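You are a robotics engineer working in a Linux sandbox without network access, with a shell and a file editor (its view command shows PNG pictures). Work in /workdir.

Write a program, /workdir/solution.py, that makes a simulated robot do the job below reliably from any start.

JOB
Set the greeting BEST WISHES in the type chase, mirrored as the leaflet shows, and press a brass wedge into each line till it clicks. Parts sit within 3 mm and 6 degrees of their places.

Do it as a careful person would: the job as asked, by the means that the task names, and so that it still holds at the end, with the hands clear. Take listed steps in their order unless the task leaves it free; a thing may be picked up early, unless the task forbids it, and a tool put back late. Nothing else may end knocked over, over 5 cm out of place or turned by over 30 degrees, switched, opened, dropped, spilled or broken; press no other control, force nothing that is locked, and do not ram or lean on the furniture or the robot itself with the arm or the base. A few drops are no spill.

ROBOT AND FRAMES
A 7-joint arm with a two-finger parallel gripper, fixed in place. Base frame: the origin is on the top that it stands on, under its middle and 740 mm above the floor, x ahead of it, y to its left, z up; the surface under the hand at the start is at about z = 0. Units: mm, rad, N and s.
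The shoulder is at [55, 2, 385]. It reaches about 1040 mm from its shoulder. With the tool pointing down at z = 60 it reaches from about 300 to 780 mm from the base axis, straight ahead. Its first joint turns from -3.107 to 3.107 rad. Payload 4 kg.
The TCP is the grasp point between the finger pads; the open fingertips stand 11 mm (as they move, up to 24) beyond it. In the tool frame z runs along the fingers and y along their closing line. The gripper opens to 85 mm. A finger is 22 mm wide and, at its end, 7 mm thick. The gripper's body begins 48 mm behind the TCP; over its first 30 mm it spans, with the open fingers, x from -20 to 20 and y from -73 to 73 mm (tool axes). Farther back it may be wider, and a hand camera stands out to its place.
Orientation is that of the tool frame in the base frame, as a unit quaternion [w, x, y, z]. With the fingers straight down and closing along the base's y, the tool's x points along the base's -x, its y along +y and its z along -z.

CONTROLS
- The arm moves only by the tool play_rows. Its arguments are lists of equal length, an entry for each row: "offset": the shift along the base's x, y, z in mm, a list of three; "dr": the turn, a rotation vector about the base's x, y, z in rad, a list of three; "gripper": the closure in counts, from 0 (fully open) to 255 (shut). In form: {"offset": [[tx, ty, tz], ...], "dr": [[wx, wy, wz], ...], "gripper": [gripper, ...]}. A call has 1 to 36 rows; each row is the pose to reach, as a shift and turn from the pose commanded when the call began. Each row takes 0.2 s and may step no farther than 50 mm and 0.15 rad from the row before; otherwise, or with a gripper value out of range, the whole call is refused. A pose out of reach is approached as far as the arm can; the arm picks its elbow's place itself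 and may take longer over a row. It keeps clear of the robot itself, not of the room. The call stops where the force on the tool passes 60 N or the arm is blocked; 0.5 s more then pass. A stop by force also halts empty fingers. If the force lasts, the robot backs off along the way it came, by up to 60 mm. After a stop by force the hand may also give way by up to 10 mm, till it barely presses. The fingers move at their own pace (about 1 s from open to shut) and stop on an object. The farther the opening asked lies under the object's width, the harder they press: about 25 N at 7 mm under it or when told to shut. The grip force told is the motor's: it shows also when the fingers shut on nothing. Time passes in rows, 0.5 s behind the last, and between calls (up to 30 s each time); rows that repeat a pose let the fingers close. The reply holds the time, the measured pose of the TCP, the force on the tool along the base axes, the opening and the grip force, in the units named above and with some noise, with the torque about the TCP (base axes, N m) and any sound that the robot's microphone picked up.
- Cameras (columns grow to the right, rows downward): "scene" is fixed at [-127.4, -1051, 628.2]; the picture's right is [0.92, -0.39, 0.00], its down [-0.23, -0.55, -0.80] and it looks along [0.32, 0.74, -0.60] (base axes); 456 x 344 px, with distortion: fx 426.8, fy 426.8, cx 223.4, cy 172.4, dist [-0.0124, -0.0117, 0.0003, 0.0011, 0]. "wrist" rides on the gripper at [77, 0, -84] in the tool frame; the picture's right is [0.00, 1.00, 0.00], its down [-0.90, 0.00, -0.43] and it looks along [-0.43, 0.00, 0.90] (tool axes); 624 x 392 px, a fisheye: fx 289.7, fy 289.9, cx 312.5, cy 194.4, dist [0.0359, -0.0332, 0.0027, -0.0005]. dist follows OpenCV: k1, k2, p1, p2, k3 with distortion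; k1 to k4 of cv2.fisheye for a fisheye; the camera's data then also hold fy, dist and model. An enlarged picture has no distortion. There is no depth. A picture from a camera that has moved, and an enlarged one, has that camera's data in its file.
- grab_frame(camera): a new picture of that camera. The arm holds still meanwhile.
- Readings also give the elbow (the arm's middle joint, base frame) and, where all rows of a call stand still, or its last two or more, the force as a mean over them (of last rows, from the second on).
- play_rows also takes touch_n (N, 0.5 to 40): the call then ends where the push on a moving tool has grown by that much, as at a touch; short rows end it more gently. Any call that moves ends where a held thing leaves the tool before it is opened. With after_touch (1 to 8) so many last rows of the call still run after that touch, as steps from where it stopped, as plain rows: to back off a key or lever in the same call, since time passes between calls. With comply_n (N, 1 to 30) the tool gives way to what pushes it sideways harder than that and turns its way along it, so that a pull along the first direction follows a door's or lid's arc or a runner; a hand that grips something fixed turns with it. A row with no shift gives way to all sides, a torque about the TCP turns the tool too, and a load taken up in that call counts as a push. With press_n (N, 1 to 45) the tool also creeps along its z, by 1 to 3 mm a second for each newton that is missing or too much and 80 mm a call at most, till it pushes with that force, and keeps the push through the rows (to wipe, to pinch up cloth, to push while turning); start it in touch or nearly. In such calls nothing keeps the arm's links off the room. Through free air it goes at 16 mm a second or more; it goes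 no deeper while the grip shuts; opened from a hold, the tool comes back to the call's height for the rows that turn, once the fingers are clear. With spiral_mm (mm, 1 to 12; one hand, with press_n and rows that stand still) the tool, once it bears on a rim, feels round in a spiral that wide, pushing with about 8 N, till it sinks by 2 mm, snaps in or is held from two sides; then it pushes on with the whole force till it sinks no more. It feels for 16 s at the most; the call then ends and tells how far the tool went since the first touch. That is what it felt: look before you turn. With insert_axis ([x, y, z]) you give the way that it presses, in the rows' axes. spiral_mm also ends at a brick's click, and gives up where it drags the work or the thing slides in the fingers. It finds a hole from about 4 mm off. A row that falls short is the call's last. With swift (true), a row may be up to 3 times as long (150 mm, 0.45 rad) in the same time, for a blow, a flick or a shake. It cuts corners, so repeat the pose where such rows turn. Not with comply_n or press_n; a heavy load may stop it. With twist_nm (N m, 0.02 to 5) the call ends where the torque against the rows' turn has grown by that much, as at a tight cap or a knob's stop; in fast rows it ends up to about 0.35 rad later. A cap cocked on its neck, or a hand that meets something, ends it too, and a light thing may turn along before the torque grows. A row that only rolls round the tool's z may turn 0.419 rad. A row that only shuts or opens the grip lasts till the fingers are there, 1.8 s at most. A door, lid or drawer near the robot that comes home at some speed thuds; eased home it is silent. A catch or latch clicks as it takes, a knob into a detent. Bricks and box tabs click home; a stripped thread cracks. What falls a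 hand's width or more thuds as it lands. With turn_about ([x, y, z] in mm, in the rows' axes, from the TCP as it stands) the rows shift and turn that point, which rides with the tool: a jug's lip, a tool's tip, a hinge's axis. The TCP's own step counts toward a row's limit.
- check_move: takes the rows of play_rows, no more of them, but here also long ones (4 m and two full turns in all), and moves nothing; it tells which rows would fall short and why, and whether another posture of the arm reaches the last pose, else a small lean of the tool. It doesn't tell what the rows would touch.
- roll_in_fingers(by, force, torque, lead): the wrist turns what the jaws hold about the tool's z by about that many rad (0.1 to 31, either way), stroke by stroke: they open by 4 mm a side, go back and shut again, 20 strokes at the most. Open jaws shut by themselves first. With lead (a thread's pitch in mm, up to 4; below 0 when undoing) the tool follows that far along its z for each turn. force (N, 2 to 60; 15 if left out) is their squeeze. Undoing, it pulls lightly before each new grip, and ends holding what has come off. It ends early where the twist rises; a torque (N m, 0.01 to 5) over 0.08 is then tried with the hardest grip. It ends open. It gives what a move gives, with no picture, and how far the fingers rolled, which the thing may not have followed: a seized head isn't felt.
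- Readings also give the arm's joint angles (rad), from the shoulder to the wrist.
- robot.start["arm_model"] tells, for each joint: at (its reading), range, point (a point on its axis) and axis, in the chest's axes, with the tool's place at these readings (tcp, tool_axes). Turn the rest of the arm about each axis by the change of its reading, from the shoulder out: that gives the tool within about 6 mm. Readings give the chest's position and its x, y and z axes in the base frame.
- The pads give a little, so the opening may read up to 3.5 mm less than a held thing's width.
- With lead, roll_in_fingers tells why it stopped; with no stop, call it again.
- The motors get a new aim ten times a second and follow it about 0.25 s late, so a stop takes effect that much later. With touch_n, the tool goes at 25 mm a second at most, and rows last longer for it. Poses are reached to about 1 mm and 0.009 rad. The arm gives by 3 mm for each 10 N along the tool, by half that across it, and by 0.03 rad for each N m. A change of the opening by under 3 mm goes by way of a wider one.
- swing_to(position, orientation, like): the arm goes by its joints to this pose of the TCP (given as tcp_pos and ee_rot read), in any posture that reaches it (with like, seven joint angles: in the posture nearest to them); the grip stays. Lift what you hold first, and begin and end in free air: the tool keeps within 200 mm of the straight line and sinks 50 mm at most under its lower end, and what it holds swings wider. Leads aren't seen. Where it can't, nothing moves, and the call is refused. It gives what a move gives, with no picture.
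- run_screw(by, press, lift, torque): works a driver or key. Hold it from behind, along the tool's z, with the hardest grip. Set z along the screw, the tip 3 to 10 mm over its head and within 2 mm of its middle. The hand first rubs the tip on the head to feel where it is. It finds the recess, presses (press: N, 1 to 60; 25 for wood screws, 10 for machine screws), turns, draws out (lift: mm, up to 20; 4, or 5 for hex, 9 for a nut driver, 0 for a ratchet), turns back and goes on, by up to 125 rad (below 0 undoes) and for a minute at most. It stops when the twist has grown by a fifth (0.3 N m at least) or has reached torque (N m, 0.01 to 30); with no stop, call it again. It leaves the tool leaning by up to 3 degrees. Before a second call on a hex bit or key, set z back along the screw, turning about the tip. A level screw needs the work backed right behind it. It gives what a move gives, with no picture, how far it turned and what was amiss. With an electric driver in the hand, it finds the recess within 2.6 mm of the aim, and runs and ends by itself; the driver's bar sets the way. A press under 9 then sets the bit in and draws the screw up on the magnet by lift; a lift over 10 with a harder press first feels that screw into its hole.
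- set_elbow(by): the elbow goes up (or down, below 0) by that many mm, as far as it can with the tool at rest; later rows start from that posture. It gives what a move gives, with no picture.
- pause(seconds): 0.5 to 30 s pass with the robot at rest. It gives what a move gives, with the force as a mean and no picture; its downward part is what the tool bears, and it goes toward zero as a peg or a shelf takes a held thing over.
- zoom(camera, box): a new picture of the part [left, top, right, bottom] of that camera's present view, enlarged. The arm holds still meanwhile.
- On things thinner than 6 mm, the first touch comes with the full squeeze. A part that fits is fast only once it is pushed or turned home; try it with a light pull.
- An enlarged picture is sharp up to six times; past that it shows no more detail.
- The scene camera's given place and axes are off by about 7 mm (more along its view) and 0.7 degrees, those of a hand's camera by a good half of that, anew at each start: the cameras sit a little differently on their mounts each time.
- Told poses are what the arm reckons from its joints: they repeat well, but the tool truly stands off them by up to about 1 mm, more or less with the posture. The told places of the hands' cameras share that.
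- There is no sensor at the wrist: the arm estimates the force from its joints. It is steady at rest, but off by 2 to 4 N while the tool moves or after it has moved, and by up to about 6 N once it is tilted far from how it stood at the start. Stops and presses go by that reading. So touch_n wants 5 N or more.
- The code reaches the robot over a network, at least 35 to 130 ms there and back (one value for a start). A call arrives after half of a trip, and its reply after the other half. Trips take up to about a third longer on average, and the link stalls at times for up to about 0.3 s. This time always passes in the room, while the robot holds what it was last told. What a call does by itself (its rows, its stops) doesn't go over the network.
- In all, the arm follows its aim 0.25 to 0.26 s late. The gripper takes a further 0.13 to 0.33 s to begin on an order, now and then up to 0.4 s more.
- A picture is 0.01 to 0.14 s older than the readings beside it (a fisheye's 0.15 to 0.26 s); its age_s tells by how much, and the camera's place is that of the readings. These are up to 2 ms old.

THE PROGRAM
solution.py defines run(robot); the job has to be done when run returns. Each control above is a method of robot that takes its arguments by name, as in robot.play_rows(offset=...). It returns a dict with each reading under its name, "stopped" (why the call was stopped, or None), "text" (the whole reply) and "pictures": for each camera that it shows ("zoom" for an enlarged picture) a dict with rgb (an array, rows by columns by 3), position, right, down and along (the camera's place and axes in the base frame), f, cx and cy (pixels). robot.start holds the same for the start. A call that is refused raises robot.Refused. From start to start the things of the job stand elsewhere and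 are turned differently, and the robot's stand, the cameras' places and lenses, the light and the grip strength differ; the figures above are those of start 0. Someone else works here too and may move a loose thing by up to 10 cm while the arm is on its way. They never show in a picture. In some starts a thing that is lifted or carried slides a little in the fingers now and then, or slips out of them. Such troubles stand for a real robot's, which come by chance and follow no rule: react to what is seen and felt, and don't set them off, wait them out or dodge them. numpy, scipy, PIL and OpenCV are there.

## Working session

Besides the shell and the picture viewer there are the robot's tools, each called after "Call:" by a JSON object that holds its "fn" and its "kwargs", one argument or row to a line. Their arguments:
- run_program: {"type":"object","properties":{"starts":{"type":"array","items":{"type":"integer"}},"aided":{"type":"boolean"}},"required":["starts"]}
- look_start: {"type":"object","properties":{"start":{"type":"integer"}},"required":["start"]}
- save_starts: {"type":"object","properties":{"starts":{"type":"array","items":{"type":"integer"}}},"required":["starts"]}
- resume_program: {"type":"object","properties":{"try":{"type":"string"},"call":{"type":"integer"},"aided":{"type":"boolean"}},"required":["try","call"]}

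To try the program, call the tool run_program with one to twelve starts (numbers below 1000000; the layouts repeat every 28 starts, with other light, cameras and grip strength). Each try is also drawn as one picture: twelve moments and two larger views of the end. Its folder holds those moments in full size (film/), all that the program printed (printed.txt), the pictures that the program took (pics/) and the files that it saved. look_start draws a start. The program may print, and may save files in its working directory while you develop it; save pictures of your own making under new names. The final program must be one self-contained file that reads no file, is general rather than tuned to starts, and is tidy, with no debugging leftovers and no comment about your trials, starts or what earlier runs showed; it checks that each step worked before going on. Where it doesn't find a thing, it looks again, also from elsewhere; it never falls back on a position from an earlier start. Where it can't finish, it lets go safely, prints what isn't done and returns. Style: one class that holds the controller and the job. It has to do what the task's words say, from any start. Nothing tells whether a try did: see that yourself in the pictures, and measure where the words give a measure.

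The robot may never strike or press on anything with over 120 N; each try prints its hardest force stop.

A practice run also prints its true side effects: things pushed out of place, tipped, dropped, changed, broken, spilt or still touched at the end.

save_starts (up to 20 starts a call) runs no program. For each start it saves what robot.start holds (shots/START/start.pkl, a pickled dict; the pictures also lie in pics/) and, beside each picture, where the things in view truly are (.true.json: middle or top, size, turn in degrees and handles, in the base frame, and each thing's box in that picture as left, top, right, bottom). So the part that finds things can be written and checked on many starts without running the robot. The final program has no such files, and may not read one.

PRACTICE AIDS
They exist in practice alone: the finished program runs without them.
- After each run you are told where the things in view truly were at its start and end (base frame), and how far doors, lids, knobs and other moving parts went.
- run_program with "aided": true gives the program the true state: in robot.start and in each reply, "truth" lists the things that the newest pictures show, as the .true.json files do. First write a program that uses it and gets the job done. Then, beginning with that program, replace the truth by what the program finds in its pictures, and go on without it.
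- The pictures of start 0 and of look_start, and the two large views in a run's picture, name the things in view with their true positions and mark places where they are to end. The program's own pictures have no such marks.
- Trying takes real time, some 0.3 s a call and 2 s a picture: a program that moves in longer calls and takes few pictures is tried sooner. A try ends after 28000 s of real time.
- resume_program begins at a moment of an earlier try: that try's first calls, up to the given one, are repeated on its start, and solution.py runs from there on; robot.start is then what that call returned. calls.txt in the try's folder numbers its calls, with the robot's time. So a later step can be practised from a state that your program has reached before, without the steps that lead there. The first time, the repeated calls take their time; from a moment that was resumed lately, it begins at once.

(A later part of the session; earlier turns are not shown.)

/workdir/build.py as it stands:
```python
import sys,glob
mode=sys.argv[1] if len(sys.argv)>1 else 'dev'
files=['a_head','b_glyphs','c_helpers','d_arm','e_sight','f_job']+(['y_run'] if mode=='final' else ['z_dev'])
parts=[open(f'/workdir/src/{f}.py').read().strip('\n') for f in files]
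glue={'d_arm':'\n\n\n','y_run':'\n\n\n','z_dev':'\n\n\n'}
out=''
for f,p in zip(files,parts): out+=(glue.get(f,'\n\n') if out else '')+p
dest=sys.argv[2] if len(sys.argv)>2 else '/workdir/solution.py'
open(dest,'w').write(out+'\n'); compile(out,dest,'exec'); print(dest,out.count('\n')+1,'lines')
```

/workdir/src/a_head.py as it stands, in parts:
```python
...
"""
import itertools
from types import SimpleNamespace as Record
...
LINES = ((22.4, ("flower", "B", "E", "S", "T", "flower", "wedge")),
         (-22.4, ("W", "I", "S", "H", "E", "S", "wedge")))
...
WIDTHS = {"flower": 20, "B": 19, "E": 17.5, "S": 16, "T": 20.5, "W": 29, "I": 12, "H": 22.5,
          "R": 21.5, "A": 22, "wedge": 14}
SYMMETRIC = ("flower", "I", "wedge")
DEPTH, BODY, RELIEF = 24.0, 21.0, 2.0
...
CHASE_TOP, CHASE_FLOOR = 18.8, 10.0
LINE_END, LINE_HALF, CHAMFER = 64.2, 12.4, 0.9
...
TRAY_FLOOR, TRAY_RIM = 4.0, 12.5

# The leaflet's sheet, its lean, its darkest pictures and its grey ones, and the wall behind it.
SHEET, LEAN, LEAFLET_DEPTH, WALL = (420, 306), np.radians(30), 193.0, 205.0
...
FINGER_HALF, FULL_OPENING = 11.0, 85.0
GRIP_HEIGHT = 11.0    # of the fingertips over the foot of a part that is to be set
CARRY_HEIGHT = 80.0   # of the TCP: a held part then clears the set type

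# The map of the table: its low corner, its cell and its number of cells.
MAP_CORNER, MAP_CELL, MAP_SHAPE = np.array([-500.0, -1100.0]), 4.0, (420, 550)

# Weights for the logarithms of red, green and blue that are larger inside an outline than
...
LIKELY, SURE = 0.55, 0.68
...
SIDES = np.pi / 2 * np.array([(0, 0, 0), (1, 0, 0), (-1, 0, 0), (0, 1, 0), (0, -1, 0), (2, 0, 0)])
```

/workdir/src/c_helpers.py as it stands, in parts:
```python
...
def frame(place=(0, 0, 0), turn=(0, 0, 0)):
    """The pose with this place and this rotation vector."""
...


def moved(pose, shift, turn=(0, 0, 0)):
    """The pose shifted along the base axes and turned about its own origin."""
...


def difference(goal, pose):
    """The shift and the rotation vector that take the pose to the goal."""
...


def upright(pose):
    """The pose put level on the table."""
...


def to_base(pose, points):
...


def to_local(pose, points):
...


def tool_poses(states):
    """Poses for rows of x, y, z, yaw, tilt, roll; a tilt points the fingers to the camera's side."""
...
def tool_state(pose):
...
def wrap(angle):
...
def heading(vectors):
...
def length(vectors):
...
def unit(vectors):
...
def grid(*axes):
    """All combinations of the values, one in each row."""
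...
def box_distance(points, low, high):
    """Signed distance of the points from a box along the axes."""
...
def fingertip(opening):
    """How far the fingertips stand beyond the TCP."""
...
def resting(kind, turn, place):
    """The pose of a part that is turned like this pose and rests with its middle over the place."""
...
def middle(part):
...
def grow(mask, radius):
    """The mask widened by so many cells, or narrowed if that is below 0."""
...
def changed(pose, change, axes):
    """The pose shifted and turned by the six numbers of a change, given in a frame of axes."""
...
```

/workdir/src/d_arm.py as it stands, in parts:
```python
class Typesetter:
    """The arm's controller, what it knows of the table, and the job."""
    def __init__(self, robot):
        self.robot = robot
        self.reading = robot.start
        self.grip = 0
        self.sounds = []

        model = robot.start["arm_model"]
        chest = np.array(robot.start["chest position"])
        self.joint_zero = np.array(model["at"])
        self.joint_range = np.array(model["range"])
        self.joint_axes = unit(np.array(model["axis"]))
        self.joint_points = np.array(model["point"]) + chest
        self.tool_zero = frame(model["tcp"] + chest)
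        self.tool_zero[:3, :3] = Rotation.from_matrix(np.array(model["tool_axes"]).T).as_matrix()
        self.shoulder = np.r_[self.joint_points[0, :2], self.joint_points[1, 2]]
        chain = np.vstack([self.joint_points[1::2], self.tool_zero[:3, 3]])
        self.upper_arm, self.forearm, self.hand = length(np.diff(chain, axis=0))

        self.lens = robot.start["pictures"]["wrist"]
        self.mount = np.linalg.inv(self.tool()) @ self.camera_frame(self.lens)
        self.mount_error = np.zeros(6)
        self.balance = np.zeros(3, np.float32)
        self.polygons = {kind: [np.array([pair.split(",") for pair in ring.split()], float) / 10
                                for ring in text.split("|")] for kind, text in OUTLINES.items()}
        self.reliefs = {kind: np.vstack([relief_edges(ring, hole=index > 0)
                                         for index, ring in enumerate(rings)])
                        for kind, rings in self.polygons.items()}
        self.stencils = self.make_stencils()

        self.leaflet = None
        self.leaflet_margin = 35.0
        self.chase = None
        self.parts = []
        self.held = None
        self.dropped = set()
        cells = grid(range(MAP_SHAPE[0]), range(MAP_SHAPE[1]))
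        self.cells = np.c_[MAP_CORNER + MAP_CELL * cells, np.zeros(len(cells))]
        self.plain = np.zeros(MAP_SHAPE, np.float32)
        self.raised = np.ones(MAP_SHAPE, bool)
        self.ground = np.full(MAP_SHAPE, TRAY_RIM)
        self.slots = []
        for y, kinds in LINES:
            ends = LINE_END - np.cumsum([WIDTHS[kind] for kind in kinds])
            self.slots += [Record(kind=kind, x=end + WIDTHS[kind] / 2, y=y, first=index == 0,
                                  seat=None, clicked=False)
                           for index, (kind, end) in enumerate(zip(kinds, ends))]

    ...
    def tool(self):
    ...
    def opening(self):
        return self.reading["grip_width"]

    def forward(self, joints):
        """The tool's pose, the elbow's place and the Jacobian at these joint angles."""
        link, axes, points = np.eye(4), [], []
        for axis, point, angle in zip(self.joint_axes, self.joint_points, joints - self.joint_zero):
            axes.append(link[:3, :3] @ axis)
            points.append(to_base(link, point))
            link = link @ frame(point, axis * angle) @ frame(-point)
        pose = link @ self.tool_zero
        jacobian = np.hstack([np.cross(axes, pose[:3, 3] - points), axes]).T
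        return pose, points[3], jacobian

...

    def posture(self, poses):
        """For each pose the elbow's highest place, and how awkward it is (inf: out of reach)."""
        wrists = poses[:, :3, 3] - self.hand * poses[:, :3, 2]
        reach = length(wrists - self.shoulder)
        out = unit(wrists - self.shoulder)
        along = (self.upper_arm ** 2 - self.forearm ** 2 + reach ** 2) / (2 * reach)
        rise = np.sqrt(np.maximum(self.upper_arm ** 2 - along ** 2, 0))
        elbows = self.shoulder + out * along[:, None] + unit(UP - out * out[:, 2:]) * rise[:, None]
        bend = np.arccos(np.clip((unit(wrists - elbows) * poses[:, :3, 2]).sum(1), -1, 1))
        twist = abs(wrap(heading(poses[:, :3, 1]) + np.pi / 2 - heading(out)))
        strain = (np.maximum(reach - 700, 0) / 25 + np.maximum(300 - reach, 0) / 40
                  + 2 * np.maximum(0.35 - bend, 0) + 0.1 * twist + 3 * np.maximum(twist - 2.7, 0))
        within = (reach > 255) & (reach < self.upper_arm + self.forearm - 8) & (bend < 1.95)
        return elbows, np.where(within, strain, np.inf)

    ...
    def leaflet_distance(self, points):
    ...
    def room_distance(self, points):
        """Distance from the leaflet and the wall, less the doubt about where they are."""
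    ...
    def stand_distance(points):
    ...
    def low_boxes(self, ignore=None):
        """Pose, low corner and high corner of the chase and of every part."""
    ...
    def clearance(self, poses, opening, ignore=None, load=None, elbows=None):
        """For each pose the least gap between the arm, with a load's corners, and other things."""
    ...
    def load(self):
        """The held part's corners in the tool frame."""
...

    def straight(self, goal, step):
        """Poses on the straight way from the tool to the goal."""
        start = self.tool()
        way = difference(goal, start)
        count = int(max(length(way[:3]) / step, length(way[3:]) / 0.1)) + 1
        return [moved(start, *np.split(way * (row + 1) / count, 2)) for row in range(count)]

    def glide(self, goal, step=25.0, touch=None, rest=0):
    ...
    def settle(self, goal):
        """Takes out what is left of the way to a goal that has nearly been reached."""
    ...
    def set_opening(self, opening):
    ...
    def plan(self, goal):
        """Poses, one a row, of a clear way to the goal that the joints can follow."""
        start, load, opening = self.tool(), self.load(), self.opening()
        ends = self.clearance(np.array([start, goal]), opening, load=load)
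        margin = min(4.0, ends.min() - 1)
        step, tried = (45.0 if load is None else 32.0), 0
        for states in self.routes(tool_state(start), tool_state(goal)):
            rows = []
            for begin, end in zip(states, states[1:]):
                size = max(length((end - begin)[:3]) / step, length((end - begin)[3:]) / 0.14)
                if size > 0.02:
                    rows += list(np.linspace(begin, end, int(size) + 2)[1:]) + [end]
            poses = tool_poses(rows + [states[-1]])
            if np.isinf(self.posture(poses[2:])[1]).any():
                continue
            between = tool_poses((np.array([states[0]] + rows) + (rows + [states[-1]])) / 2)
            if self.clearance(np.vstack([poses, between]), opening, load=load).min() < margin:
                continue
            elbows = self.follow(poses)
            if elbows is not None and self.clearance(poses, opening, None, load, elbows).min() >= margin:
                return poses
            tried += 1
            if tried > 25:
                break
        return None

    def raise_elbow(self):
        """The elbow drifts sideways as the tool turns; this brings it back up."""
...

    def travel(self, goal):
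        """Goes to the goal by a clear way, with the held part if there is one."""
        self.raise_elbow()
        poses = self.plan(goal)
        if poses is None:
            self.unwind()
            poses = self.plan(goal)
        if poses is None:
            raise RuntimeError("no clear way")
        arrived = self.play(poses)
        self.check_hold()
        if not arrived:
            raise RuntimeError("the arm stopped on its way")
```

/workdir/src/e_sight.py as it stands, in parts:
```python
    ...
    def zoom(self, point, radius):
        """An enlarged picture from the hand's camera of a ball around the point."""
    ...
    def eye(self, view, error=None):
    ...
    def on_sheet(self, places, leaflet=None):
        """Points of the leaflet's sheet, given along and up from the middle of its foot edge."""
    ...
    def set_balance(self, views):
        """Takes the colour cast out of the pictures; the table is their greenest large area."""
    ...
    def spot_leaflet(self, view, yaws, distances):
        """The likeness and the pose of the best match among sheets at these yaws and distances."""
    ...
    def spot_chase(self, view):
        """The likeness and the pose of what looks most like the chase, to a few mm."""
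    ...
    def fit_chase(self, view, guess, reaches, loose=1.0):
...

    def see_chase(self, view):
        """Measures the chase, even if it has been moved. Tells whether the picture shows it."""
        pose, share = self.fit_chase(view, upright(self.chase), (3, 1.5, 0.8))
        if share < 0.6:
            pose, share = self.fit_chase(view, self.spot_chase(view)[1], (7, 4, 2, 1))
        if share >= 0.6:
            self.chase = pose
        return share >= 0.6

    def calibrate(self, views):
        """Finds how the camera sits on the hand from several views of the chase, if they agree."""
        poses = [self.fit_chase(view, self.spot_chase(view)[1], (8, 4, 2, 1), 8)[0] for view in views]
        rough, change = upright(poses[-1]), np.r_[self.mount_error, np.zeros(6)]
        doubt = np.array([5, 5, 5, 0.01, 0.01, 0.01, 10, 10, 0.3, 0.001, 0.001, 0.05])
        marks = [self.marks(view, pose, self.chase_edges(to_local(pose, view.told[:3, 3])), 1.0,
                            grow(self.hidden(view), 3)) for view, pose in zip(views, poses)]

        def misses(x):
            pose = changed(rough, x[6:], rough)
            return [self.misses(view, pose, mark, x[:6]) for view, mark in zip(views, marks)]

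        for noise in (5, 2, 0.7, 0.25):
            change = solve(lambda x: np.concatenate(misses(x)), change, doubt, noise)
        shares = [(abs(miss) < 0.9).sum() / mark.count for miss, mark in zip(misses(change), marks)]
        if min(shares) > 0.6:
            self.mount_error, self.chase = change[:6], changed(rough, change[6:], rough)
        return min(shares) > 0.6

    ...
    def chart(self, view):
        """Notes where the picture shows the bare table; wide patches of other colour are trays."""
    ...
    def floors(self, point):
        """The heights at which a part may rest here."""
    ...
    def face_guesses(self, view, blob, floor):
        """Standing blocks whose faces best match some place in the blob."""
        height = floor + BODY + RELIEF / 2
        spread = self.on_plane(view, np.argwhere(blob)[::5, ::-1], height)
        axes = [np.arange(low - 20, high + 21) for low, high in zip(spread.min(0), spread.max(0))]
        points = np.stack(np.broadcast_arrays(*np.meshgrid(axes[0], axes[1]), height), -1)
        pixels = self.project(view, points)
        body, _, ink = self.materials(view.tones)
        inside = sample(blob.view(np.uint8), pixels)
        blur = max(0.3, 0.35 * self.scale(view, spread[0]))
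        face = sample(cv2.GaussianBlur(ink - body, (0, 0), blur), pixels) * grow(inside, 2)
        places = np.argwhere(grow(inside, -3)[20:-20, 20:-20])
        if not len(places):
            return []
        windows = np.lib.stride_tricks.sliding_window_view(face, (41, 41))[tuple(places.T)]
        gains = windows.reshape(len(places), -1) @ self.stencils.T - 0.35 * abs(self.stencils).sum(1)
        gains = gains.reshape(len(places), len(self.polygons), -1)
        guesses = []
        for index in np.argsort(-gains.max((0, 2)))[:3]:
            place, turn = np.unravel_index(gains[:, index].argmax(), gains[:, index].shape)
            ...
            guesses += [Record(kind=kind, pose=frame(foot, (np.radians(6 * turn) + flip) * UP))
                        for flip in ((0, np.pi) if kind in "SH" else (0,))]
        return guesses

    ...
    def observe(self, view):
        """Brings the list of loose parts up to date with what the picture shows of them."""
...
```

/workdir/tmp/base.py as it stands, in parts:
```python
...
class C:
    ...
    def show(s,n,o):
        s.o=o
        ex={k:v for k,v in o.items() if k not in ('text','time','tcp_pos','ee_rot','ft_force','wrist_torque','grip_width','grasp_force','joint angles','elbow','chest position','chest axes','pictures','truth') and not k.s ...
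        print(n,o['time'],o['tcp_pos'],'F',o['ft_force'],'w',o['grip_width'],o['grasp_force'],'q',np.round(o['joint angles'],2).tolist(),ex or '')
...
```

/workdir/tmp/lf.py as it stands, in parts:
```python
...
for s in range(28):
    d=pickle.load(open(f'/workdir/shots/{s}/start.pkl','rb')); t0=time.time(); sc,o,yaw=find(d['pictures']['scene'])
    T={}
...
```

```bash
cd /workdir; cat > src/f_job.py <<'E'

    # ---- Looking around

    def look(self, target, distance, radius, yaw=None):
        """Takes the camera to a steep and free view of the target, and gives the picture."""
        states = grid((0,), (0,), (0,), np.radians(np.arange(0, 360, 15)),
                      np.radians((-20, -10, 0, 12, 25, 40, 55)), (0,))
        poses = tool_poses(states)
        rays = poses[:, :3, :3] @ SIGHT
        poses[:, :3, 3] = target - distance * rays - poses[:, :3, :3] @ self.mount[:3, 3]
        sight = target - rays[:, None] * np.linspace(30, distance, 16)[:, None]
        blocked = np.minimum(self.leaflet_distance(sight), self.stand_distance(sight)) < 15
        wish, weight = (tool_state(self.tool())[3], 0.3) if yaw is None else (yaw, 3.0)
        costs = (self.posture(poses)[1] + 8 * (1 + rays[:, 2]) + 8 * blocked.mean(1)
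                 + weight * abs(wrap(states[:, 3] - wish)))
        costs[self.clearance(poses, FULL_OPENING, load=self.load()) < 15] = np.inf
        order = [index for index in np.argsort(costs)[:12] if np.isfinite(costs[index])]
        self.travel(*poses[order])
        if not self.held:
            self.set_opening(FULL_OPENING)
        return self.zoom(target, radius)

    def look_for_parts(self, target, distance, radius, yaw=None):
        view = self.look(target, distance, radius, yaw)
        self.see_chase(view, only_if_moved=True)
        if distance > 300:
            self.chart(view)
        self.observe(view)

    def table_spots(self, along=(-300, 40, 380), out=(-370, -50)):
        """Places that are spread over the table before the leaflet, in a winding order."""
        places = [(x, y, 0) for row, y in enumerate(out) for x in along[::1 - 2 * (row % 2)]]
        return to_base(self.leaflet, places)

    def find_leaflet(self):
        """The leaflet, seen by the fixed camera, marks the workplace and the wall behind it."""
        start = self.tool()
        self.glide(moved(start, max(0, 390 - start[2, 3]) * UP), step=40)
        view = self.view_of(self.robot.grab_frame(camera="scene")["pictures"]["scene"])
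        likeness, pose = self.spot_leaflet(view, np.radians(np.arange(0, 360, 3)),
                                           np.arange(200, 900, 12))
        if likeness < 0.55:
            turn = -0.5 * np.sign(self.reading["joint angles"][0]) * UP
            self.glide(frame(self.shoulder, turn) @ frame(-self.shoulder) @ self.tool(), step=40)
            raise RuntimeError("the leaflet is not in view")
        self.leaflet = pose

    def explore(self):
        """Looks the table over, measures the camera on the chase and lists the parts."""
        spots = self.table_spots()
        if length(spots[0] - self.tool()[:3, 3]) > length(spots[-1] - self.tool()[:3, 3]):
            spots = spots[::-1]
        views = []
        for spot in spots:
            with contextlib.suppress(RuntimeError):
                views.append(self.look(spot + self.random.normal(0, 8, 3), 430, 240))
        self.set_balance(views)
        rough = max((self.spot_chase(view) for view in views), key=lambda match: match[0])[1]
        centre = to_base(rough, CHASE_TOP * UP)
        bearing = heading(centre - self.shoulder)
        turns = np.array([-1.9, -0.6, 0.6, 1.9]) * np.copysign(1, -self.reading["joint angles"][6])
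        if not self.calibrate([self.look(centre, distance, 125, bearing + turn)
                               for turn, distance in zip(turns, (210, 300, 210, 300))]):
            raise RuntimeError("the chase is not found")
        with contextlib.suppress(RuntimeError):
            self.fit_leaflet(self.look(self.on_sheet((0, 120)), 480, 270, heading(self.leaflet[:3, 1])))
        for view in views:
            self.chart(view)
        for view in views:
            self.observe(view)

    def find_chase(self):
        """Looks for the chase around its last place, from higher up."""
        for distance, radius in ((330, 200), (450, 280)):
            if self.see_chase(self.look(self.chase[:3, 3], distance, radius,
                                        self.random.uniform(-np.pi, np.pi) if distance > 400 else None)):
                return
        raise RuntimeError("the chase is not where it was")

    def search(self, kind):
        """Looks at whatever is in doubt, then over the whole table, until such a part is known."""
        needed = [slot.kind for slot in self.slots if slot.seat is None] + ["A", "R"]
        known = [part.kind for part in self.parts]
        doubtful = [part for part in self.parts if known.count(part.kind) > needed.count(part.kind)]
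        doubtful = [middle(part) for part in sorted(doubtful, key=lambda part: part.score)
                    if length(middle(part) - self.chase[:3, 3]) < 700]
        doubtful.sort(key=lambda place: length(place - self.tool()[:3, 3]))
        looks = [(place, 230, 70, None) for place in doubtful[:6]]
        looks += [(spot, 370, 210, None) for spot in self.table_spots((-410, -140, 140, 410), (-470, -220, 30))]
        looks += [(place, 230, 70, self.random.uniform(-np.pi, np.pi)) for place in doubtful]
        for place, *how in looks:
            with contextlib.suppress(RuntimeError):
                self.look_for_parts(place + self.random.normal(0, 8, 3) * (1, 1, 0), *how)
            if any(part.kind == kind for part in self.parts):
                return
        self.setbacks += 10
        raise RuntimeError(f"no {kind} is found")

    # ---- Picking up

    def setting_holds(self, part, slot):
        """Holds from which a standing part goes straight into the slot, the fingers to the free side."""
        holds = []
        if part.kind != slot.kind or part.pose[2, 2] < 0.99:
            return holds
        shift = -max(0.0, FINGER_HALF + 1.5 - WIDTHS[part.kind] / 2)
        flips = (0, np.pi) if part.kind in SYMMETRIC else (0,)
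        for flip, yaw, rise in grid(flips, (0, np.pi), (0, 2.5)):
            hand = tool_poses([shift, 0, GRIP_HEIGHT + rise + fingertip(DEPTH), yaw, 0, 0])[0]
            hold = Record(pose=part.pose @ frame(turn=flip * UP) @ hand, grip=np.linalg.inv(hand),
                          width=DEPTH, spread=DEPTH, kind=part.kind)
            hold.cost = rise / 3 + self.posture(self.over_slot(slot, hold.grip))[1].max()
            holds.append(hold)
        return holds

    @staticmethod
    def landings(grip):
        """The sides on which a part that is held like this can be put down, the foot first."""
        ups = np.array([grip[:3, :3] @ frame(turn=side)[2, :3] for side in SIDES])
        tilts = np.degrees(np.arctan2(ups[:, 0], -ups[:, 2]))
        return np.flatnonzero((abs(ups[:, 1]) < 0.25) & (tilts > -47) & (tilts < 66))

    def carrying_holds(self, part):
        """Holds of any tilt that serve to take a part to a better place or to stand it up."""
        holds = []
        for axis, width in enumerate((WIDTHS[part.kind], DEPTH)):
            for sign, tilt in grid((1, -1), np.radians(np.arange(-40, 61, 10))):
                across = sign * part.pose[:3, axis]
                down = unit(across * across[2] - UP)
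                hand = np.eye(4)
                hand[:3, :3] = np.array([np.cross(across, down), across, down]).T
                hand = hand @ frame(turn=(0, tilt, 0))
                sides = self.landings(np.linalg.inv(hand) @ part.pose)
                if abs(across[2]) > 0.6 or not len(sides):
                    continue
                cost = 4 + abs(tilt) + 3 * abs(across[2]) + 20 * (sides[0] > 0) + 20 * (sides[0] > 4)
                for rise, depth in ((4, 9), (3, 5), (7, 8), (7, 4)):
                    hand[:3, 3] = middle(part) + rise * UP + (depth - fingertip(width)) * hand[:3, 2]
                    for skew in np.radians((0, 10, -10, 20, -20)):
                        holds.append(Record(
                            pose=changed(hand, (0, 0, 0, 0, 0, skew), frame(middle(part))),
                            grip=np.linalg.inv(hand) @ part.pose, width=width, kind=part.kind,
                            spread=width + 24 * abs(np.sin(skew)),
                            cost=cost + 5 * abs(skew) + (rise - depth + 5) / 6))
        return holds

    def choose_hold(self, part, slot):
        """The best hold on the part that leaves room for the hand; None if there is none."""
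        holds = self.setting_holds(part, slot) + self.carrying_holds(part)
        poses = np.array([hold.pose for hold in holds])
        costs = np.array([hold.cost for hold in holds])
        costs += np.maximum(self.posture(poses)[1], self.posture(poses @ frame(-HOVER * UP))[1])
        costs += 0.15 * abs(wrap(heading(poses[:, :3, 1]) - heading(self.tool()[:3, 1])))
        for failed in self.failed_holds:
            costs += [3 * (length(difference(pose, failed) * (1, 1, 1, 30, 30, 30)) < 5) for pose in poses]
        best = Record(cost=np.inf)
        for index in np.argsort(costs):
            if costs[index] >= best.cost:
                break
            hold = holds[index]
            way = np.array([hold.pose @ frame(-back * UP) for back in (0, 8, 18, 32, HOVER)])
            room = self.clearance(way[:1], hold.width, part)[0] + 0.5
            for play in (16, 10, 6):
                gap = min(room, self.clearance(way, hold.spread + play, part).min())
                cost = costs[index] + (16 - play) / 12 + max(0, 4 - gap) / 2
                if gap > 1 and cost < best.cost:
                    best = Record(**{**vars(hold), "cost": cost, "opening": hold.spread + play,
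                                     "hover": way[-1], "part": part})
        return best if np.isfinite(best.cost) else None

    def choose_part(self, slot):
        """A hold on what has to be picked up next."""
        wanted = [part for part in self.parts if part.kind and len(self.floors(middle(part))) > 1]
        if not wanted and not any(part.kind == slot.kind for part in self.parts):
            self.search(slot.kind)
        wanted = wanted or [part for part in self.parts if part.kind == slot.kind]
        in_the_way = [part for part in self.parts if part.kind not in (None, "A", "R")
                      and any(0 < length(middle(part) - middle(other)) < 90 for other in wanted)]
        for parts in (wanted, in_the_way):
            holds = [hold for hold in (self.choose_hold(part, slot) for part in parts) if hold]
            if holds:
                return min(holds, key=lambda hold: hold.cost
                           + length(middle(hold.part) - self.tool()[:3, 3]) / 400)
        self.look_for_parts(middle(wanted[0]), 330, 150, self.random.uniform(-np.pi, np.pi))
        raise RuntimeError(f"the hand finds no room at the {wanted[0].kind}")

    def fetch(self, slot):
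        """Goes to the part, has a close look at it and picks it up."""
        hold = self.choose_part(slot)
        for _ in range(4):
            place = middle(hold.part)
            self.failed_holds.append(hold.pose)
            self.set_opening(hold.opening)
            self.travel(hold.hover)
            self.failed_holds.pop()
            known = list(self.parts)
            self.observe(self.zoom(place, 55))
            fresh = [part for part in self.parts if part.kind == hold.kind
                     and length(middle(part) - place) < 25 and not any(part is old for old in known)]
            if not fresh:
                self.failed_holds.append(hold.pose)
                self.look_for_parts(place, 330, 170)
                raise RuntimeError(f"the {hold.kind} is not where it was")
            hold = self.choose_hold(fresh[0], slot)
            if hold is None:
                raise RuntimeError(f"the hand finds no room at the {fresh[0].kind}")
            offset = difference(hold.hover, self.tool())
            if length(offset[:3]) < 20 and length(offset[3:]) < 0.25:
                return self.pick_up(hold)
        raise RuntimeError(f"the looks at the {hold.kind} disagree")

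    def pick_up(self, hold):
        self.set_opening(hold.opening)
        self.glide(hold.hover, rest=1)
        arrived = self.glide(hold.pose, touch=12, rest=1)
        if arrived:
            self.set_opening(hold.width - 8)
        if not arrived or not -3.5 < self.opening() - hold.width < 2:
            self.set_opening(hold.opening)
            self.glide(hold.hover)
            self.failed_holds.append(hold.pose)
            raise RuntimeError(f"the fingers did not close on the {hold.kind}")
        self.parts = [part for part in self.parts if part is not hold.part]
        grip = np.linalg.inv(self.tool()) @ hold.pose @ hold.grip
        self.held = Record(kind=hold.kind, width=self.opening(), grip=hold.grip, trusted=True)
        self.held.grip[::2, 3] = grip[::2, 3]
        self.rise()
        self.check_hold()

    def rise(self):
        """Takes the hand up to the carrying height: straight up if there is room, else backwards."""
        start = self.tool()
        lowest = start[2, 3] - 35 if self.held is None else to_base(start, self.load())[:, 2].min()
        height = CARRY_HEIGHT - 35 - lowest
        if height > 1:
            back = -start[:3, 2]
            ways = [[moved(start, lift * UP), moved(start, height * UP + away * (back - back[2] * UP))]
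                    for lift, away in ((12, 0), (5, HOVER), (2, 2 * HOVER))]
            rooms = [self.clearance(np.array(way[1:]), self.opening(), load=self.load())[0]
                     if np.isfinite(self.posture(np.array(way))[1]).all() else -np.inf for way in ways]
            first, last = ways[np.argmax(np.minimum(rooms, 8))]
            self.play([first if height > 12 else last, *self.straight(last, 20, first)])

    def check_hold(self):
        """Notices a part that has slipped out of the fingers."""
        if self.held and self.opening() < self.held.width - 3:
            self.dropped.add(self.held.kind)
            self.fall = to_base(self.tool() @ self.held.grip, (0, 0, 0)) * (1, 1, 0)
            kind, self.held = self.held.kind, None
            raise RuntimeError(f"the {kind} slipped out of the fingers")

    # ---- Putting down

    def let_go(self, opening):
        kind, pose = self.held.kind, self.tool() @ self.held.grip
        self.held = None
        self.set_opening(opening)
        return Record(kind=kind, pose=pose, score=LIKELY)

    def free_spots(self):
        """Places on the bare table or in a tray that are handy and well away from everything."""
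        table = grow((self.plain > 0) | (self.ground == 0), -5) & grow(self.ground == 0, -9)
        spots = self.cells.reshape(MAP_SHAPE + (3,)) + self.ground[..., None] * UP
        spots = spots[::5, ::5][(table | grow(self.ground == TRAY_FLOOR, -7))[::5, ::5]]
        room = np.min([box_distance(to_local(pose, spots + 10 * UP), low, high)
                       for pose, low, high in self.low_boxes()] + [self.room_distance(spots) - 40], 0)
        radius = length((spots - self.shoulder)[:, :2])
        costs = (length(spots - self.tool()[:3, 3]) / 300 + length(spots - self.chase[:3, 3]) / 600
                 + np.maximum(60 - room, 0) / 10 + np.maximum(abs(radius - 470) - 130, 0) / 20)
        return spots[[index for index in np.argsort(costs)[:150] if room[index] > 30]]

    def choose_landing(self, spots):
        """Poses for the held part at the first of the spots that suits the arm, standing if it can."""
        grip, back = np.linalg.inv(self.held.grip), frame(-HOVER * UP)
        for side, spot in itertools.product(self.landings(self.held.grip), spots):
            places = np.array([resting(self.held.kind, frame(turn=yaw * UP) @ frame(turn=SIDES[side]), spot)
                               for yaw in np.radians(np.arange(0, 360, 15))])
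            poses = places @ grip
            costs = self.posture(poses)[1] + self.posture(poses @ back)[1]
            costs += 0.3 * abs(wrap(heading(poses[:, :3, 1]) - heading(self.tool()[:3, 1])))
            lifted = poses + np.outer((0, 0, 6, 0), (0, 0, 0, 1))
            room = np.minimum(self.clearance(lifted, self.held.width + 16),
                              self.clearance(poses @ back, self.held.width + 16))
            order = [index for index in np.argsort(costs) if costs[index] < 2.5 and room[index] > 4]
            if order:
                return places[order[:4]]
        raise RuntimeError("there is no free place for the held part")

    def put_down(self):
        """Puts the held part on a free spot, from where it can be gripped anew."""
        self.see_hold()
        places = self.choose_landing(self.free_spots())
        lift = (CARRY_HEIGHT - 33) * UP
        index = self.travel(*[moved(place @ np.linalg.inv(self.held.grip), lift) for place in places])
        place = places[index]
        self.observe(self.zoom(place[:3, 3], 70))
        if any(length(middle(part) - place[:3, 3]) < 42 for part in self.parts):
            raise RuntimeError("the free spot is taken")
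        self.see_hold()
        goal = place @ np.linalg.inv(self.held.grip)
        self.glide(moved(goal, 25 * UP))
        self.glide(moved(goal, -0.5 * UP), touch=8, rest=1)
        self.check_hold()
        part = self.let_go(self.held.width + 16)
        self.glide(self.tool() @ frame(-HOVER * UP))
        self.parts.append(part)

    # ---- Setting

    def seat_for(self, slot):
        """Where the part belongs, in the chase's frame; a wedge goes to the middle of the gap."""
        x = slot.x
        before = self.slots[self.slots.index(slot) - 1]
        if slot.kind == "wedge":
            end = before.x if before.seat is None else before.seat[0, 3]
            x = (end - WIDTHS[before.kind] / 2 - LINE_END) / 2
        return frame((x, slot.y, CHASE_FLOOR))

    def over_slot(self, slot, grip, heights=(0, CARRY_HEIGHT - 45), back=0.0):
        """Tool poses that hold a part so high over its seat, and so far back from its neighbour."""
        seat = self.chase @ self.seat_for(slot)
        return np.array([seat @ frame((-back, 0, height)) @ np.linalg.inv(grip) for height in heights])

    def suits(self, slot):
        """Whether the part, as it is held, can be set with the fingers clear of chase and type."""
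        held = self.held
        if held.kind != slot.kind or not held.trusted or abs(held.grip[1, 1]) < 0.99:
            return False
        pads = to_local(held.grip, grid((-FINGER_HALF, FINGER_HALF), (0,),
                                        fingertip(DEPTH) - np.array([0, 12])))
        poses = self.over_slot(slot, held.grip)
        return (pads[:, 2].min() > CHASE_TOP - CHASE_FLOOR + 0.4 and held.grip[2, 2] < -0.93
                and (slot.first or pads[:, 0].max() < WIDTHS[slot.kind] / 2 + 0.3)
                and np.isfinite(self.posture(poses)[1]).all()
                and self.clearance(poses, RELEASE).min() > 0)

    def set_part(self, slot):
        """Lowers the held part into the line and slides it up to its neighbour."""
        last = slot.kind == "wedge" or self.slots[self.slots.index(slot) + 1].seat is not None
        back = 0.0 if last else 2.2
        self.travel(self.over_slot(slot, self.held.grip, back=back)[1])
        if not self.see_chase(self.zoom(to_base(self.chase, (slot.x, slot.y, CHASE_TOP)), 110)):
            return self.find_chase()
        self.held.trusted = self.see_hold()
        entry, above, high = self.over_slot(slot, self.held.grip, (0.3, 13, 26), back)
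        if not self.suits(slot) or length(difference(high, self.tool())[:2]) > 15:
            return
        self.glide(high)
        self.glide(above, touch=12, rest=1)
        self.settle(above)
        self.sounds.clear()
        self.glide(entry, step=4, touch=14, rest=1)
        self.check_hold()
        if slot.kind == "wedge" and self.tool()[2, 3] < entry[2, 3] + 5:
            self.push_home(slot, entry, (2, 4, 6))
        elif self.tool()[2, 3] > entry[2, 3] + 2.5:
            self.glide(high)
            raise RuntimeError(f"the {slot.kind} did not go into the line")
        elif not last:
            self.glide(self.over_slot(slot, self.held.grip, (0.3,), -0.9)[0], step=1, touch=9, rest=2)
        self.let_go(RELEASE)
        slot.seat = self.seat_for(slot)
        self.glide(moved(self.tool(), 40 * UP), rest=2)
        self.check_seats([slot], self.zoom(to_base(self.chase, (slot.x, slot.y, CHASE_TOP)), 75))

    def push_home(self, slot, contact, depths):
        """Presses step by step past the pose of first contact until the wedge clicks."""
        for depth in depths:
            if not self.sounds:
                self.glide(moved(contact, -depth * UP), step=1.5, touch=20, rest=1)
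            if self.reading["ft_force"][2] > 40:
                break
        slot.clicked = any("snap" in sound or "click" in sound for sound in self.sounds)

    def press(self, slot):
        """Presses a wedge that is in its gap with the shut fingers."""
        seat = self.chase @ slot.seat
        hands = [seat @ tool_poses([-6, 0, BODY + fingertip(0), yaw, 0, 0])[0] for yaw in (0, np.pi)]
        hands.sort(key=lambda hand: self.posture(hand[None])[1][0])
        contact = hands[self.travel(*[moved(hand, 30 * UP) for hand in hands])]
        self.set_opening(0)
        self.sounds.clear()
        self.glide(contact, step=5, touch=10)
        self.push_home(slot, self.tool(), (3, 6, 9, 12, 14))
        self.glide(moved(contact, 30 * UP))
        if not slot.clicked:
            self.setbacks += 4
            self.check_line(slot.y)
            raise RuntimeError("the wedge did not click")

    def misplaced(self, slots, view):
        """The slots whose parts the picture does not show in their places."""
        if not self.see_chase(view):
            return slots
        wrong = []
        for slot in slots:
            seat = self.seat_for(slot)
            part = self.see_seat(view, slot, seat)
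            error = difference(np.linalg.inv(self.chase) @ part.pose, seat)
            if part.score > LIKELY and abs(error[0]) < 1.4 and length(error[3:]) < 0.07:
                slot.seat = frame(seat[:3, 3] + (error[0], 0, 0))
            elif not slot.clicked:
                wrong.append(slot)
        return wrong

    def check_seats(self, slots, view):
        """Parts that two looks do not show in their places count as loose again."""
        wrong = self.misplaced(slots, view)
        if wrong:
            view = self.look(to_base(self.chase, CHASE_TOP * UP), 220, 110)
            wrong = self.misplaced(wrong, view)
        for slot in wrong:
            self.parts.append(Record(kind=slot.kind, pose=self.chase @ slot.seat, score=0.0))
            self.dropped.add(slot.kind)
            slot.seat = None
        if wrong:
            self.observe(view)
            raise RuntimeError(f"the {wrong[0].kind} is not in its place")

    def check_line(self, y):
        view = self.look(to_base(self.chase, (0, y, CHASE_TOP)), 220, 100)
        self.check_seats([slot for slot in self.slots if slot.y == y and slot.seat is not None], view)
        self.checked.add(y)

    # ---- The job

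    def open_slots(self):
        return [slot for slot in self.slots
                if slot.seat is None or slot.kind == "wedge" and not slot.clicked]

    def step(self):
        """Does the next thing that the state of the work calls for."""
        slot = self.open_slots()[0]
        if self.leaflet is None:
            self.find_leaflet()
        elif self.chase is None:
            self.explore()
        elif self.fall is not None:
            place, self.fall = self.fall, None
            self.look_for_parts(place, 330, 170)
        elif self.held and self.suits(slot):
            self.set_part(slot)
        elif self.held:
            self.put_down()
        elif slot.seat is not None:
            self.press(slot)
        elif slot.kind == "wedge" and slot.y not in self.checked:
            self.check_line(slot.y)
        else:
            self.fetch(slot)

    def attempt(self, action):
        """Runs an action; after a setback the hand is taken up, so that the work can go on."""
        try:
            action()
        except (RuntimeError, ValueError, self.robot.Refused) as trouble:
            print(f"Setback: {trouble}")
            self.setbacks += 1
            if self.leaflet is not None:
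                with contextlib.suppress(RuntimeError, self.robot.Refused):
                    self.rise()
                    self.check_hold()

    def withdraw(self):
        """Leaves the hand high over the chase, with a last look at both lines."""
        view = self.look(to_base(self.chase, CHASE_TOP * UP), 260, 110)
        self.check_seats([slot for slot in self.slots if slot.seat is not None], view)

    def work(self):
        for _ in range(200):
            if not self.open_slots() or self.setbacks > 45:
                break
            self.attempt(self.step)
        for _ in range(3):
            if self.held:
                self.attempt(self.put_down)
        if self.chase is not None:
            self.attempt(self.withdraw)
        for slot in self.open_slots():
            line = 1 + [y for y, _ in LINES].index(slot.y)
            print(f"Not done: the {slot.kind} in line {line} is not",
                  "in its place" if slot.seat is None else "pressed home")
        if not self.open_slots():
            print("Both lines are set and their wedges have clicked.")
E
cat > src/y_run.py <<'E'
def run(robot):
    Typesetter(robot).work()
E
cat > src/z_dev.py <<'E'
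import pickle, time, traceback, sys


def _r(a, n=1):
    return np.round(np.asarray(a, float), n).tolist()


def _p(pose):
    r = Rotation.from_matrix(pose[:3, :3])
    return f"{_r(pose[:3, 3])} yaw {np.degrees(heading(pose[:3, 0])):.1f} tilt {np.degrees(np.arccos(np.clip(pose[2, 2], -1, 1))):.1f}"


STATE = ("leaflet", "leaflet_margin", "chase", "parts", "held", "slots", "mount_error", "balance", "dropped", "checked")


class Dev(Typesetter):
    log = None
    limit = None

    def say(self, *a):
        print(f"[{self.reading['time']:.0f}s #{len(self.log or ())}]", *a)

    def view_of(self, picture):
        view = super().view_of(picture)
        if self.log is None:
            self.log = []
        names = [f.name for f in traceback.extract_stack()[-7:-2]]
        view.number = len(self.log)
        entry = dict(by=names, reading={k: v for k, v in self.reading.items() if k not in ("pictures", "truth", "arm_model")},
                     state={k: getattr(self, k) for k in STATE}, picture={k: v for k, v in picture.items() if k != "rgb"},
                     png=cv2.imencode(".png", picture["rgb"])[1], maps=cv2.imencode(".png", (self.plain + 1).astype(np.uint8))[1])
        self.log.append(1)
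        with open("views.pkl", "ab") as f:
            pickle.dump(entry, f)
        return view

    def note(self, reply):
        super().note(reply)
        if reply["stopped"] or "out of reach" in reply["text"] and "elbow" not in traceback.extract_stack()[-2].name or reply.get("heard"):
            self.say("  !", reply["stopped"], reply.get("heard"), "F", reply["ft_force"], "at", reply["tcp_pos"], "w", reply["grip_width"],
                     "OUT" if "out of reach" in reply["text"] else "", [f.name for f in traceback.extract_stack()[-6:-2]])

    def unwind(self):
        self.say("unwind", self.reading["joint angles"])
        super().unwind()

    def calibrate(self, views):
        ok = super().calibrate(views)
        self.say("calibrate", ok, _r(self.mount_error[:3], 2), _r(np.degrees(self.mount_error[3:]), 2), ok and _p(self.chase), "balance", _r(self.balance, 2))
        return ok

    def fit_leaflet(self, view):
        old = self.leaflet
        super().fit_leaflet(view)
        self.say("leaflet", _p(old), "->", _p(self.leaflet), self.leaflet_margin)

    def explore(self):
        super().explore()
        for p in self.parts:
            self.say("  part", p.kind, _p(p.pose), round(p.score, 2))
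        if self.limit == "explore":
            self.setbacks = 100

    def pick_up(self, hold):
        self.say("pick", hold.kind, _p(hold.part.pose), "score", round(hold.part.score, 2), "cost", round(hold.cost, 1), "open", round(hold.opening),
                 "tool", _r(np.degrees(tool_state(hold.pose)[3:]), 0))
        super().pick_up(hold)

    def see_hold(self):
        old = self.held.grip
        ok = super().see_hold()
        d = difference(self.held.grip @ frame((0, 0, 15)), old @ frame((0, 0, 15)))
        self.say("  hold", ok, _r(d[:3]), _r(np.degrees(d[3:])), "w", self.opening())
        return ok

    def see_chase(self, view, **k):
        old = self.chase
        ok = super().see_chase(view, **k)
        d = difference(np.linalg.inv(old) @ self.chase, np.eye(4))
        if not ok or length(d[:3]) > 1.0 or length(d[3:]) > 0.01:
            self.say("  chase", ok, _r(d[:3]), _r(np.degrees(d[3:])))
        return ok

    def see_seat(self, view, slot, seat):
        part = super().see_seat(view, slot, seat)
        d = difference(np.linalg.inv(self.chase) @ part.pose, seat)
        self.say("  seat", slot.kind, _r(d[:3]), _r(np.degrees(d[3:])), round(part.share, 2), round(part.agree, 2))
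        return part

    def put_down(self):
        self.say("put_down", self.held.kind)
        super().put_down()

    def search(self, kind):
        self.say("search", kind)
        super().search(kind)

    def press(self, slot):
        self.say("press")
        super().press(slot)


def run(robot):
    t = Dev(robot)
    pickle.dump({k: v for k, v in robot.start.items() if k != "truth"}, open("start.pkl", "wb"))
    t.limit = LIMIT
    t.work()
    t.say("END setbacks", t.setbacks, "open", [s.kind for s in t.open_slots()], "cpu", round(time.process_time()))


LIMIT = None
E
python3 - <<'E'
s=open('/workdir/src/d_arm.py').read()
s=s.replace('''        self.dropped = set()
''','''        self.dropped = set()
        self.fall = None
        self.failed_holds = []
        self.checked = set()
        self.setbacks = 0
        self.random = np.random.default_rng(0)
''',1)
s=s.replace('''    def straight(self, goal, step):
        """Poses on the straight way from the tool to the goal."""
        start = self.tool()
''','''    def straight(self, goal, step, start=None):
        """Poses on the straight way to the goal, from the tool unless another start is given."""
        start = self.tool() if start is None else start
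''')
s=s[:s.index('    def travel(self')]+'''    def travel(self, *goals):
        """Goes to the first of the goals to which there is a clear way, and tells which it was."""
        self.raise_elbow()
        for again in (False, True):
            if again and goals:
                self.unwind()
            for index, goal in enumerate(goals):
                poses = self.plan(goal)
                if poses is not None:
                    arrived = self.play(poses)
                    self.check_hold()
                    if not arrived:
                        raise RuntimeError("the arm stopped on its way")
                    return index
        raise RuntimeError("there is no clear way")
'''
s=s.replace("""        within = (reach > 255) & (reach < self.upper_arm + self.forearm - 8) & (bend < 1.95)
        return elbows, np.where(within, strain, np.inf)""","""        within = (reach > 255) & (reach < self.upper_arm + self.forearm - 8) & (bend < 1.95)
        return elbows, np.where(within & (twist < most_twist), strain, np.inf)""")
s=s.replace("def posture(self, poses):","def posture(self, poses, most_twist=2.95):")
s=s.replace("self.posture(poses[2:])[1]","self.posture(poses[2:], np.inf)[1]")
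s=s.replace("Record(kind=kind, x=end","Record(number=len(self.slots) + index, kind=kind, x=end")
open('/workdir/src/d_arm.py','w').write(s)
s=open('/workdir/src/f_job.py').read()
s=s.replace("self.slots.index(slot)","slot.number")
open('/workdir/src/f_job.py','w').write(s)
s=open('/workdir/src/a_head.py').read()
s=s.replace('import itertools','import contextlib\nimport itertools')
s=s.replace('''CARRY_HEIGHT = 80.0   # of the TCP: a held part then clears the set type
''','''CARRY_HEIGHT = 80.0   # of the TCP: a held part then clears the set type
HOVER = 50.0          # how far back from a hold the hand has its close look
RELEASE = 30.0        # the opening at which the fingers let go between the lines
SIGHT = np.array([-0.216, 0.0, 0.976])  # the camera's free line of sight past the fingers
''')
open('/workdir/src/a_head.py','w').write(s)
s=open('/workdir/src/e_sight.py').read()
s=s.replace('''    def see_chase(self, view):
        """Measures the chase, even if it has been moved. Tells whether the picture shows it."""
        pose, share = self.fit_chase(view, upright(self.chase), (3, 1.5, 0.8))
        if share < 0.6:
''','''    def see_chase(self, view):
        """Measures the chase, even if it has been moved. Tells whether the picture shows it."""
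        pose, share = self.fit_chase(view, upright(self.chase), (3, 1.5, 0.8))
        if share < 0.6:
''')
s=s.replace('if kind in "SH" else','if kind in ("S", "H") else')
open('/workdir/src/e_sight.py','w').write(s)
s=open('/workdir/src/f_job.py').read()
s=s.replace("self.see_chase(view, only_if_moved=True)","self.see_chase(view)")
open('/workdir/src/f_job.py','w').write(s)
E
python3 build.py dev tmp/sol.py
cat > tmp/t1.py <<'E'
import sys,pickle,time,numpy as np,cv2
sys.path.insert(0,'/workdir/tmp')
from sol import *
from sol import _p,_r
class R:
    Refused=KeyError
    start=pickle.load(open('/workdir/shots/23/start.pkl','rb'))
t0=time.time(); T=Typesetter(R); print('init',time.time()-t0)
lay=pickle.load(open('/workdir/tmp/layouts.pkl','rb'))[23]
T.leaflet=frame(lay[0],lay[1]*UP)
L=pickle.load(open('/workdir/runs/007_start23/log.pkl','rb')); M=pickle.load(open('/workdir/runs/008_start23/log.pkl','rb'))
def V(e):
    T.reading=e[2]; return T.view_of(list(e[1]['pictures'].values())[0])
vs=[V(e) for e in L[6:14]]
T.set_balance(vs); print(T.balance)
for v in vs[:3]:
    t0=time.time(); s,p=T.spot_chase(v); q,sh=T.fit_chase(v,p,(8,4,2,1),8); print(round(s,2),_p(p),_p(q),round(sh,2),round(time.time()-t0,2))
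for idx in ([0,2,5,7],[1,3,4,6]):
    T.mount_error=np.zeros(6)
    print(T.calibrate([vs[i] for i in idx]),_r(T.mount_error[:3],2),_r(np.degrees(T.mount_error[3:]),2),_p(T.chase))
T.raised[:]=False
for e in L[15:30]+[m for m in M if m[0].startswith('pre')]:
    v=V(e); T.parts=[]; t0=time.time(); T.observe(v)
    print(e[0],[(p.kind,_p(p.pose),round(getattr(p,'share',0),2),round(getattr(p,'agree',0),2)) for p in T.parts],round(time.time()-t0,2))
E
python3 tmp/t1.py
```

```text
tmp/sol.py 1718 lines
init 0.1716158390045166
[ 0.02853203 -0.05303473  0.        ]
0.75 [263.3, -268.2, 0.0] yaw -177.0 tilt 0.0 [264.6, -269.5, -5.8] yaw -176.7 tilt 0.7 0.88 0.15
0.76 [264.7, -266.0, 0.0] yaw -177.0 tilt 0.0 [266.9, -266.1, -5.4] yaw -176.6 tilt 0.7 0.93 0.14
0.74 [265.2, -266.3, 0.0] yaw -177.0 tilt 0.0 [269.7, -267.3, -5.2] yaw -176.7 tilt 0.1 0.93 0.14
True [-1.48, -0.22, -6.27] [0.09, -0.03, -0.04] [266.5, -269.0, -0.0] yaw -176.7 tilt 0.0
True [-1.62, -0.42, -6.49] [0.08, -0.06, 0.1] [266.6, -268.9, 0.2] yaw -176.8 tilt 0.0
letter s block[39.0, -516.0, 12.0]144.0 [('S', '[39.1, -515.3, 0.3] yaw 143.9 tilt 0.0', np.float64(0.94), 0.91)] 0.13
brass wedge[65.0, -622.0, 11.0]-95.0 [('wedge', '[65.1, -621.5, 0.1] yaw 85.1 tilt 0.0', np.float64(0.99), 0.99)] 0.15
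letter w block[100.0, -411.0, 12.0]73.0 [(None, '[99.2, -411.0, 0.0] yaw 73.0 tilt 0.0', 0, 0)] 0.09
letter b block[128.0, -309.0, 12.0]-128.0 [('B', '[128.2, -307.5, -0.4] yaw -128.7 tilt 0.1', np.float64(0.9), 0.79)] 0.12
letter r block[246.0, -500.0, 16.0]-83.0 [('R', '[246.1, -499.9, 0.6] yaw -83.5 tilt 0.0', np.float64(0.89), 0.92)] 0.11
letter i block[280.0, -542.0, 16.0]153.0 [('I', '[280.0, -541.3, 0.5] yaw -27.7 tilt 0.0', np.float64(0.86), 0.93)] 0.1
letter e block[328.0, -584.0, 16.0]-158.0 [('E', '[328.5, -583.4, 0.5] yaw -158.2 tilt 0.0', np.float64(0.88), 0.92)] 0.11
flower block[377.0, -552.0, 16.0]-59.0 [('flower', '[376.7, -551.5, 0.6] yaw 120.3 tilt 0.0', np.float64(0.81), 0.96), ('S', '[425.3, -559.0, -0.0] yaw -176.5 tilt 0.1', np.float64(0.91), 0.83)] 0.18
letter s block[426.0, -559.0, 12.0]-176.0 [('S', '[425.7, -559.4, -0.1] yaw -176.4 tilt 0.1', np.float64(0.92), 0.83)] 0.12
flower block[400.0, -302.0, 12.0]-19.0 [('flower', '[399.3, -302.1, -0.1] yaw 160.5 tilt 0.0', np.float64(0.92), 0.92)] 0.11
letter s block[272.0, -106.0, 16.0]-17.0 [('S', '[270.0, -104.3, 0.2] yaw -17.3 tilt 0.1', np.float64(0.88), 0.91), ('R', '[245.8, -46.3, 0.1] yaw 87.4 tilt 0.2', np.float64(0.72), 0.8)] 0.24
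letter h block[389.0, -139.0, 16.0]179.0 [('H', '[389.4, -138.7, 0.5] yaw 179.2 tilt 0.0', np.float64(0.81), 0.91)] 0.11
brass wedge[442.0, -66.0, 11.0]-76.0 [('wedge', '[442.0, -65.8, -0.3] yaw 102.2 tilt 0.1', np.float64(0.74), 0.89)] 0.12
letter t block[502.0, 12.0, 12.0]-80.0 [('T', '[502.0, 11.7, -0.3] yaw -80.6 tilt 0.1', np.float64(0.79), 0.85)] 0.12
letter e block[351.0, 57.0, 12.0]-128.0 [('E', '[349.8, 57.6, -0.5] yaw -129.0 tilt 0.1', np.float64(0.89), 0.77)] 0.13
pre flower [] 0.08
pre letter b [('B', '[128.3, -308.2, -0.4] yaw -128.4 tilt 0.2', np.float64(0.9), 0.88)] 0.11
pre letter e [('E', '[326.7, -584.5, 0.9] yaw -158.2 tilt 0.1', np.float64(0.87), 0.91)] 0.1
pre letter s [('S', '[38.4, -515.2, -0.4] yaw 143.6 tilt 0.2', np.float64(0.87), 0.88)] 0.11
pre letter t [('T', '[501.8, 11.8, -0.3] yaw -79.7 tilt 0.2', np.float64(0.87), 0.86)] 0.11
pre flower [('flower', '[376.2, -550.5, 0.9] yaw -59.7 tilt 0.1', np.float64(0.83), 0.94), ('S', '[425.6, -559.4, 0.0] yaw -176.7 tilt 0.0', np.float64(0.83), 0.85)] 0.18
pre brass [('wedge', '[65.2, -621.1, -1.0] yaw -94.7 tilt 0.1', np.float64(0.94), 0.92)] 0.11
```

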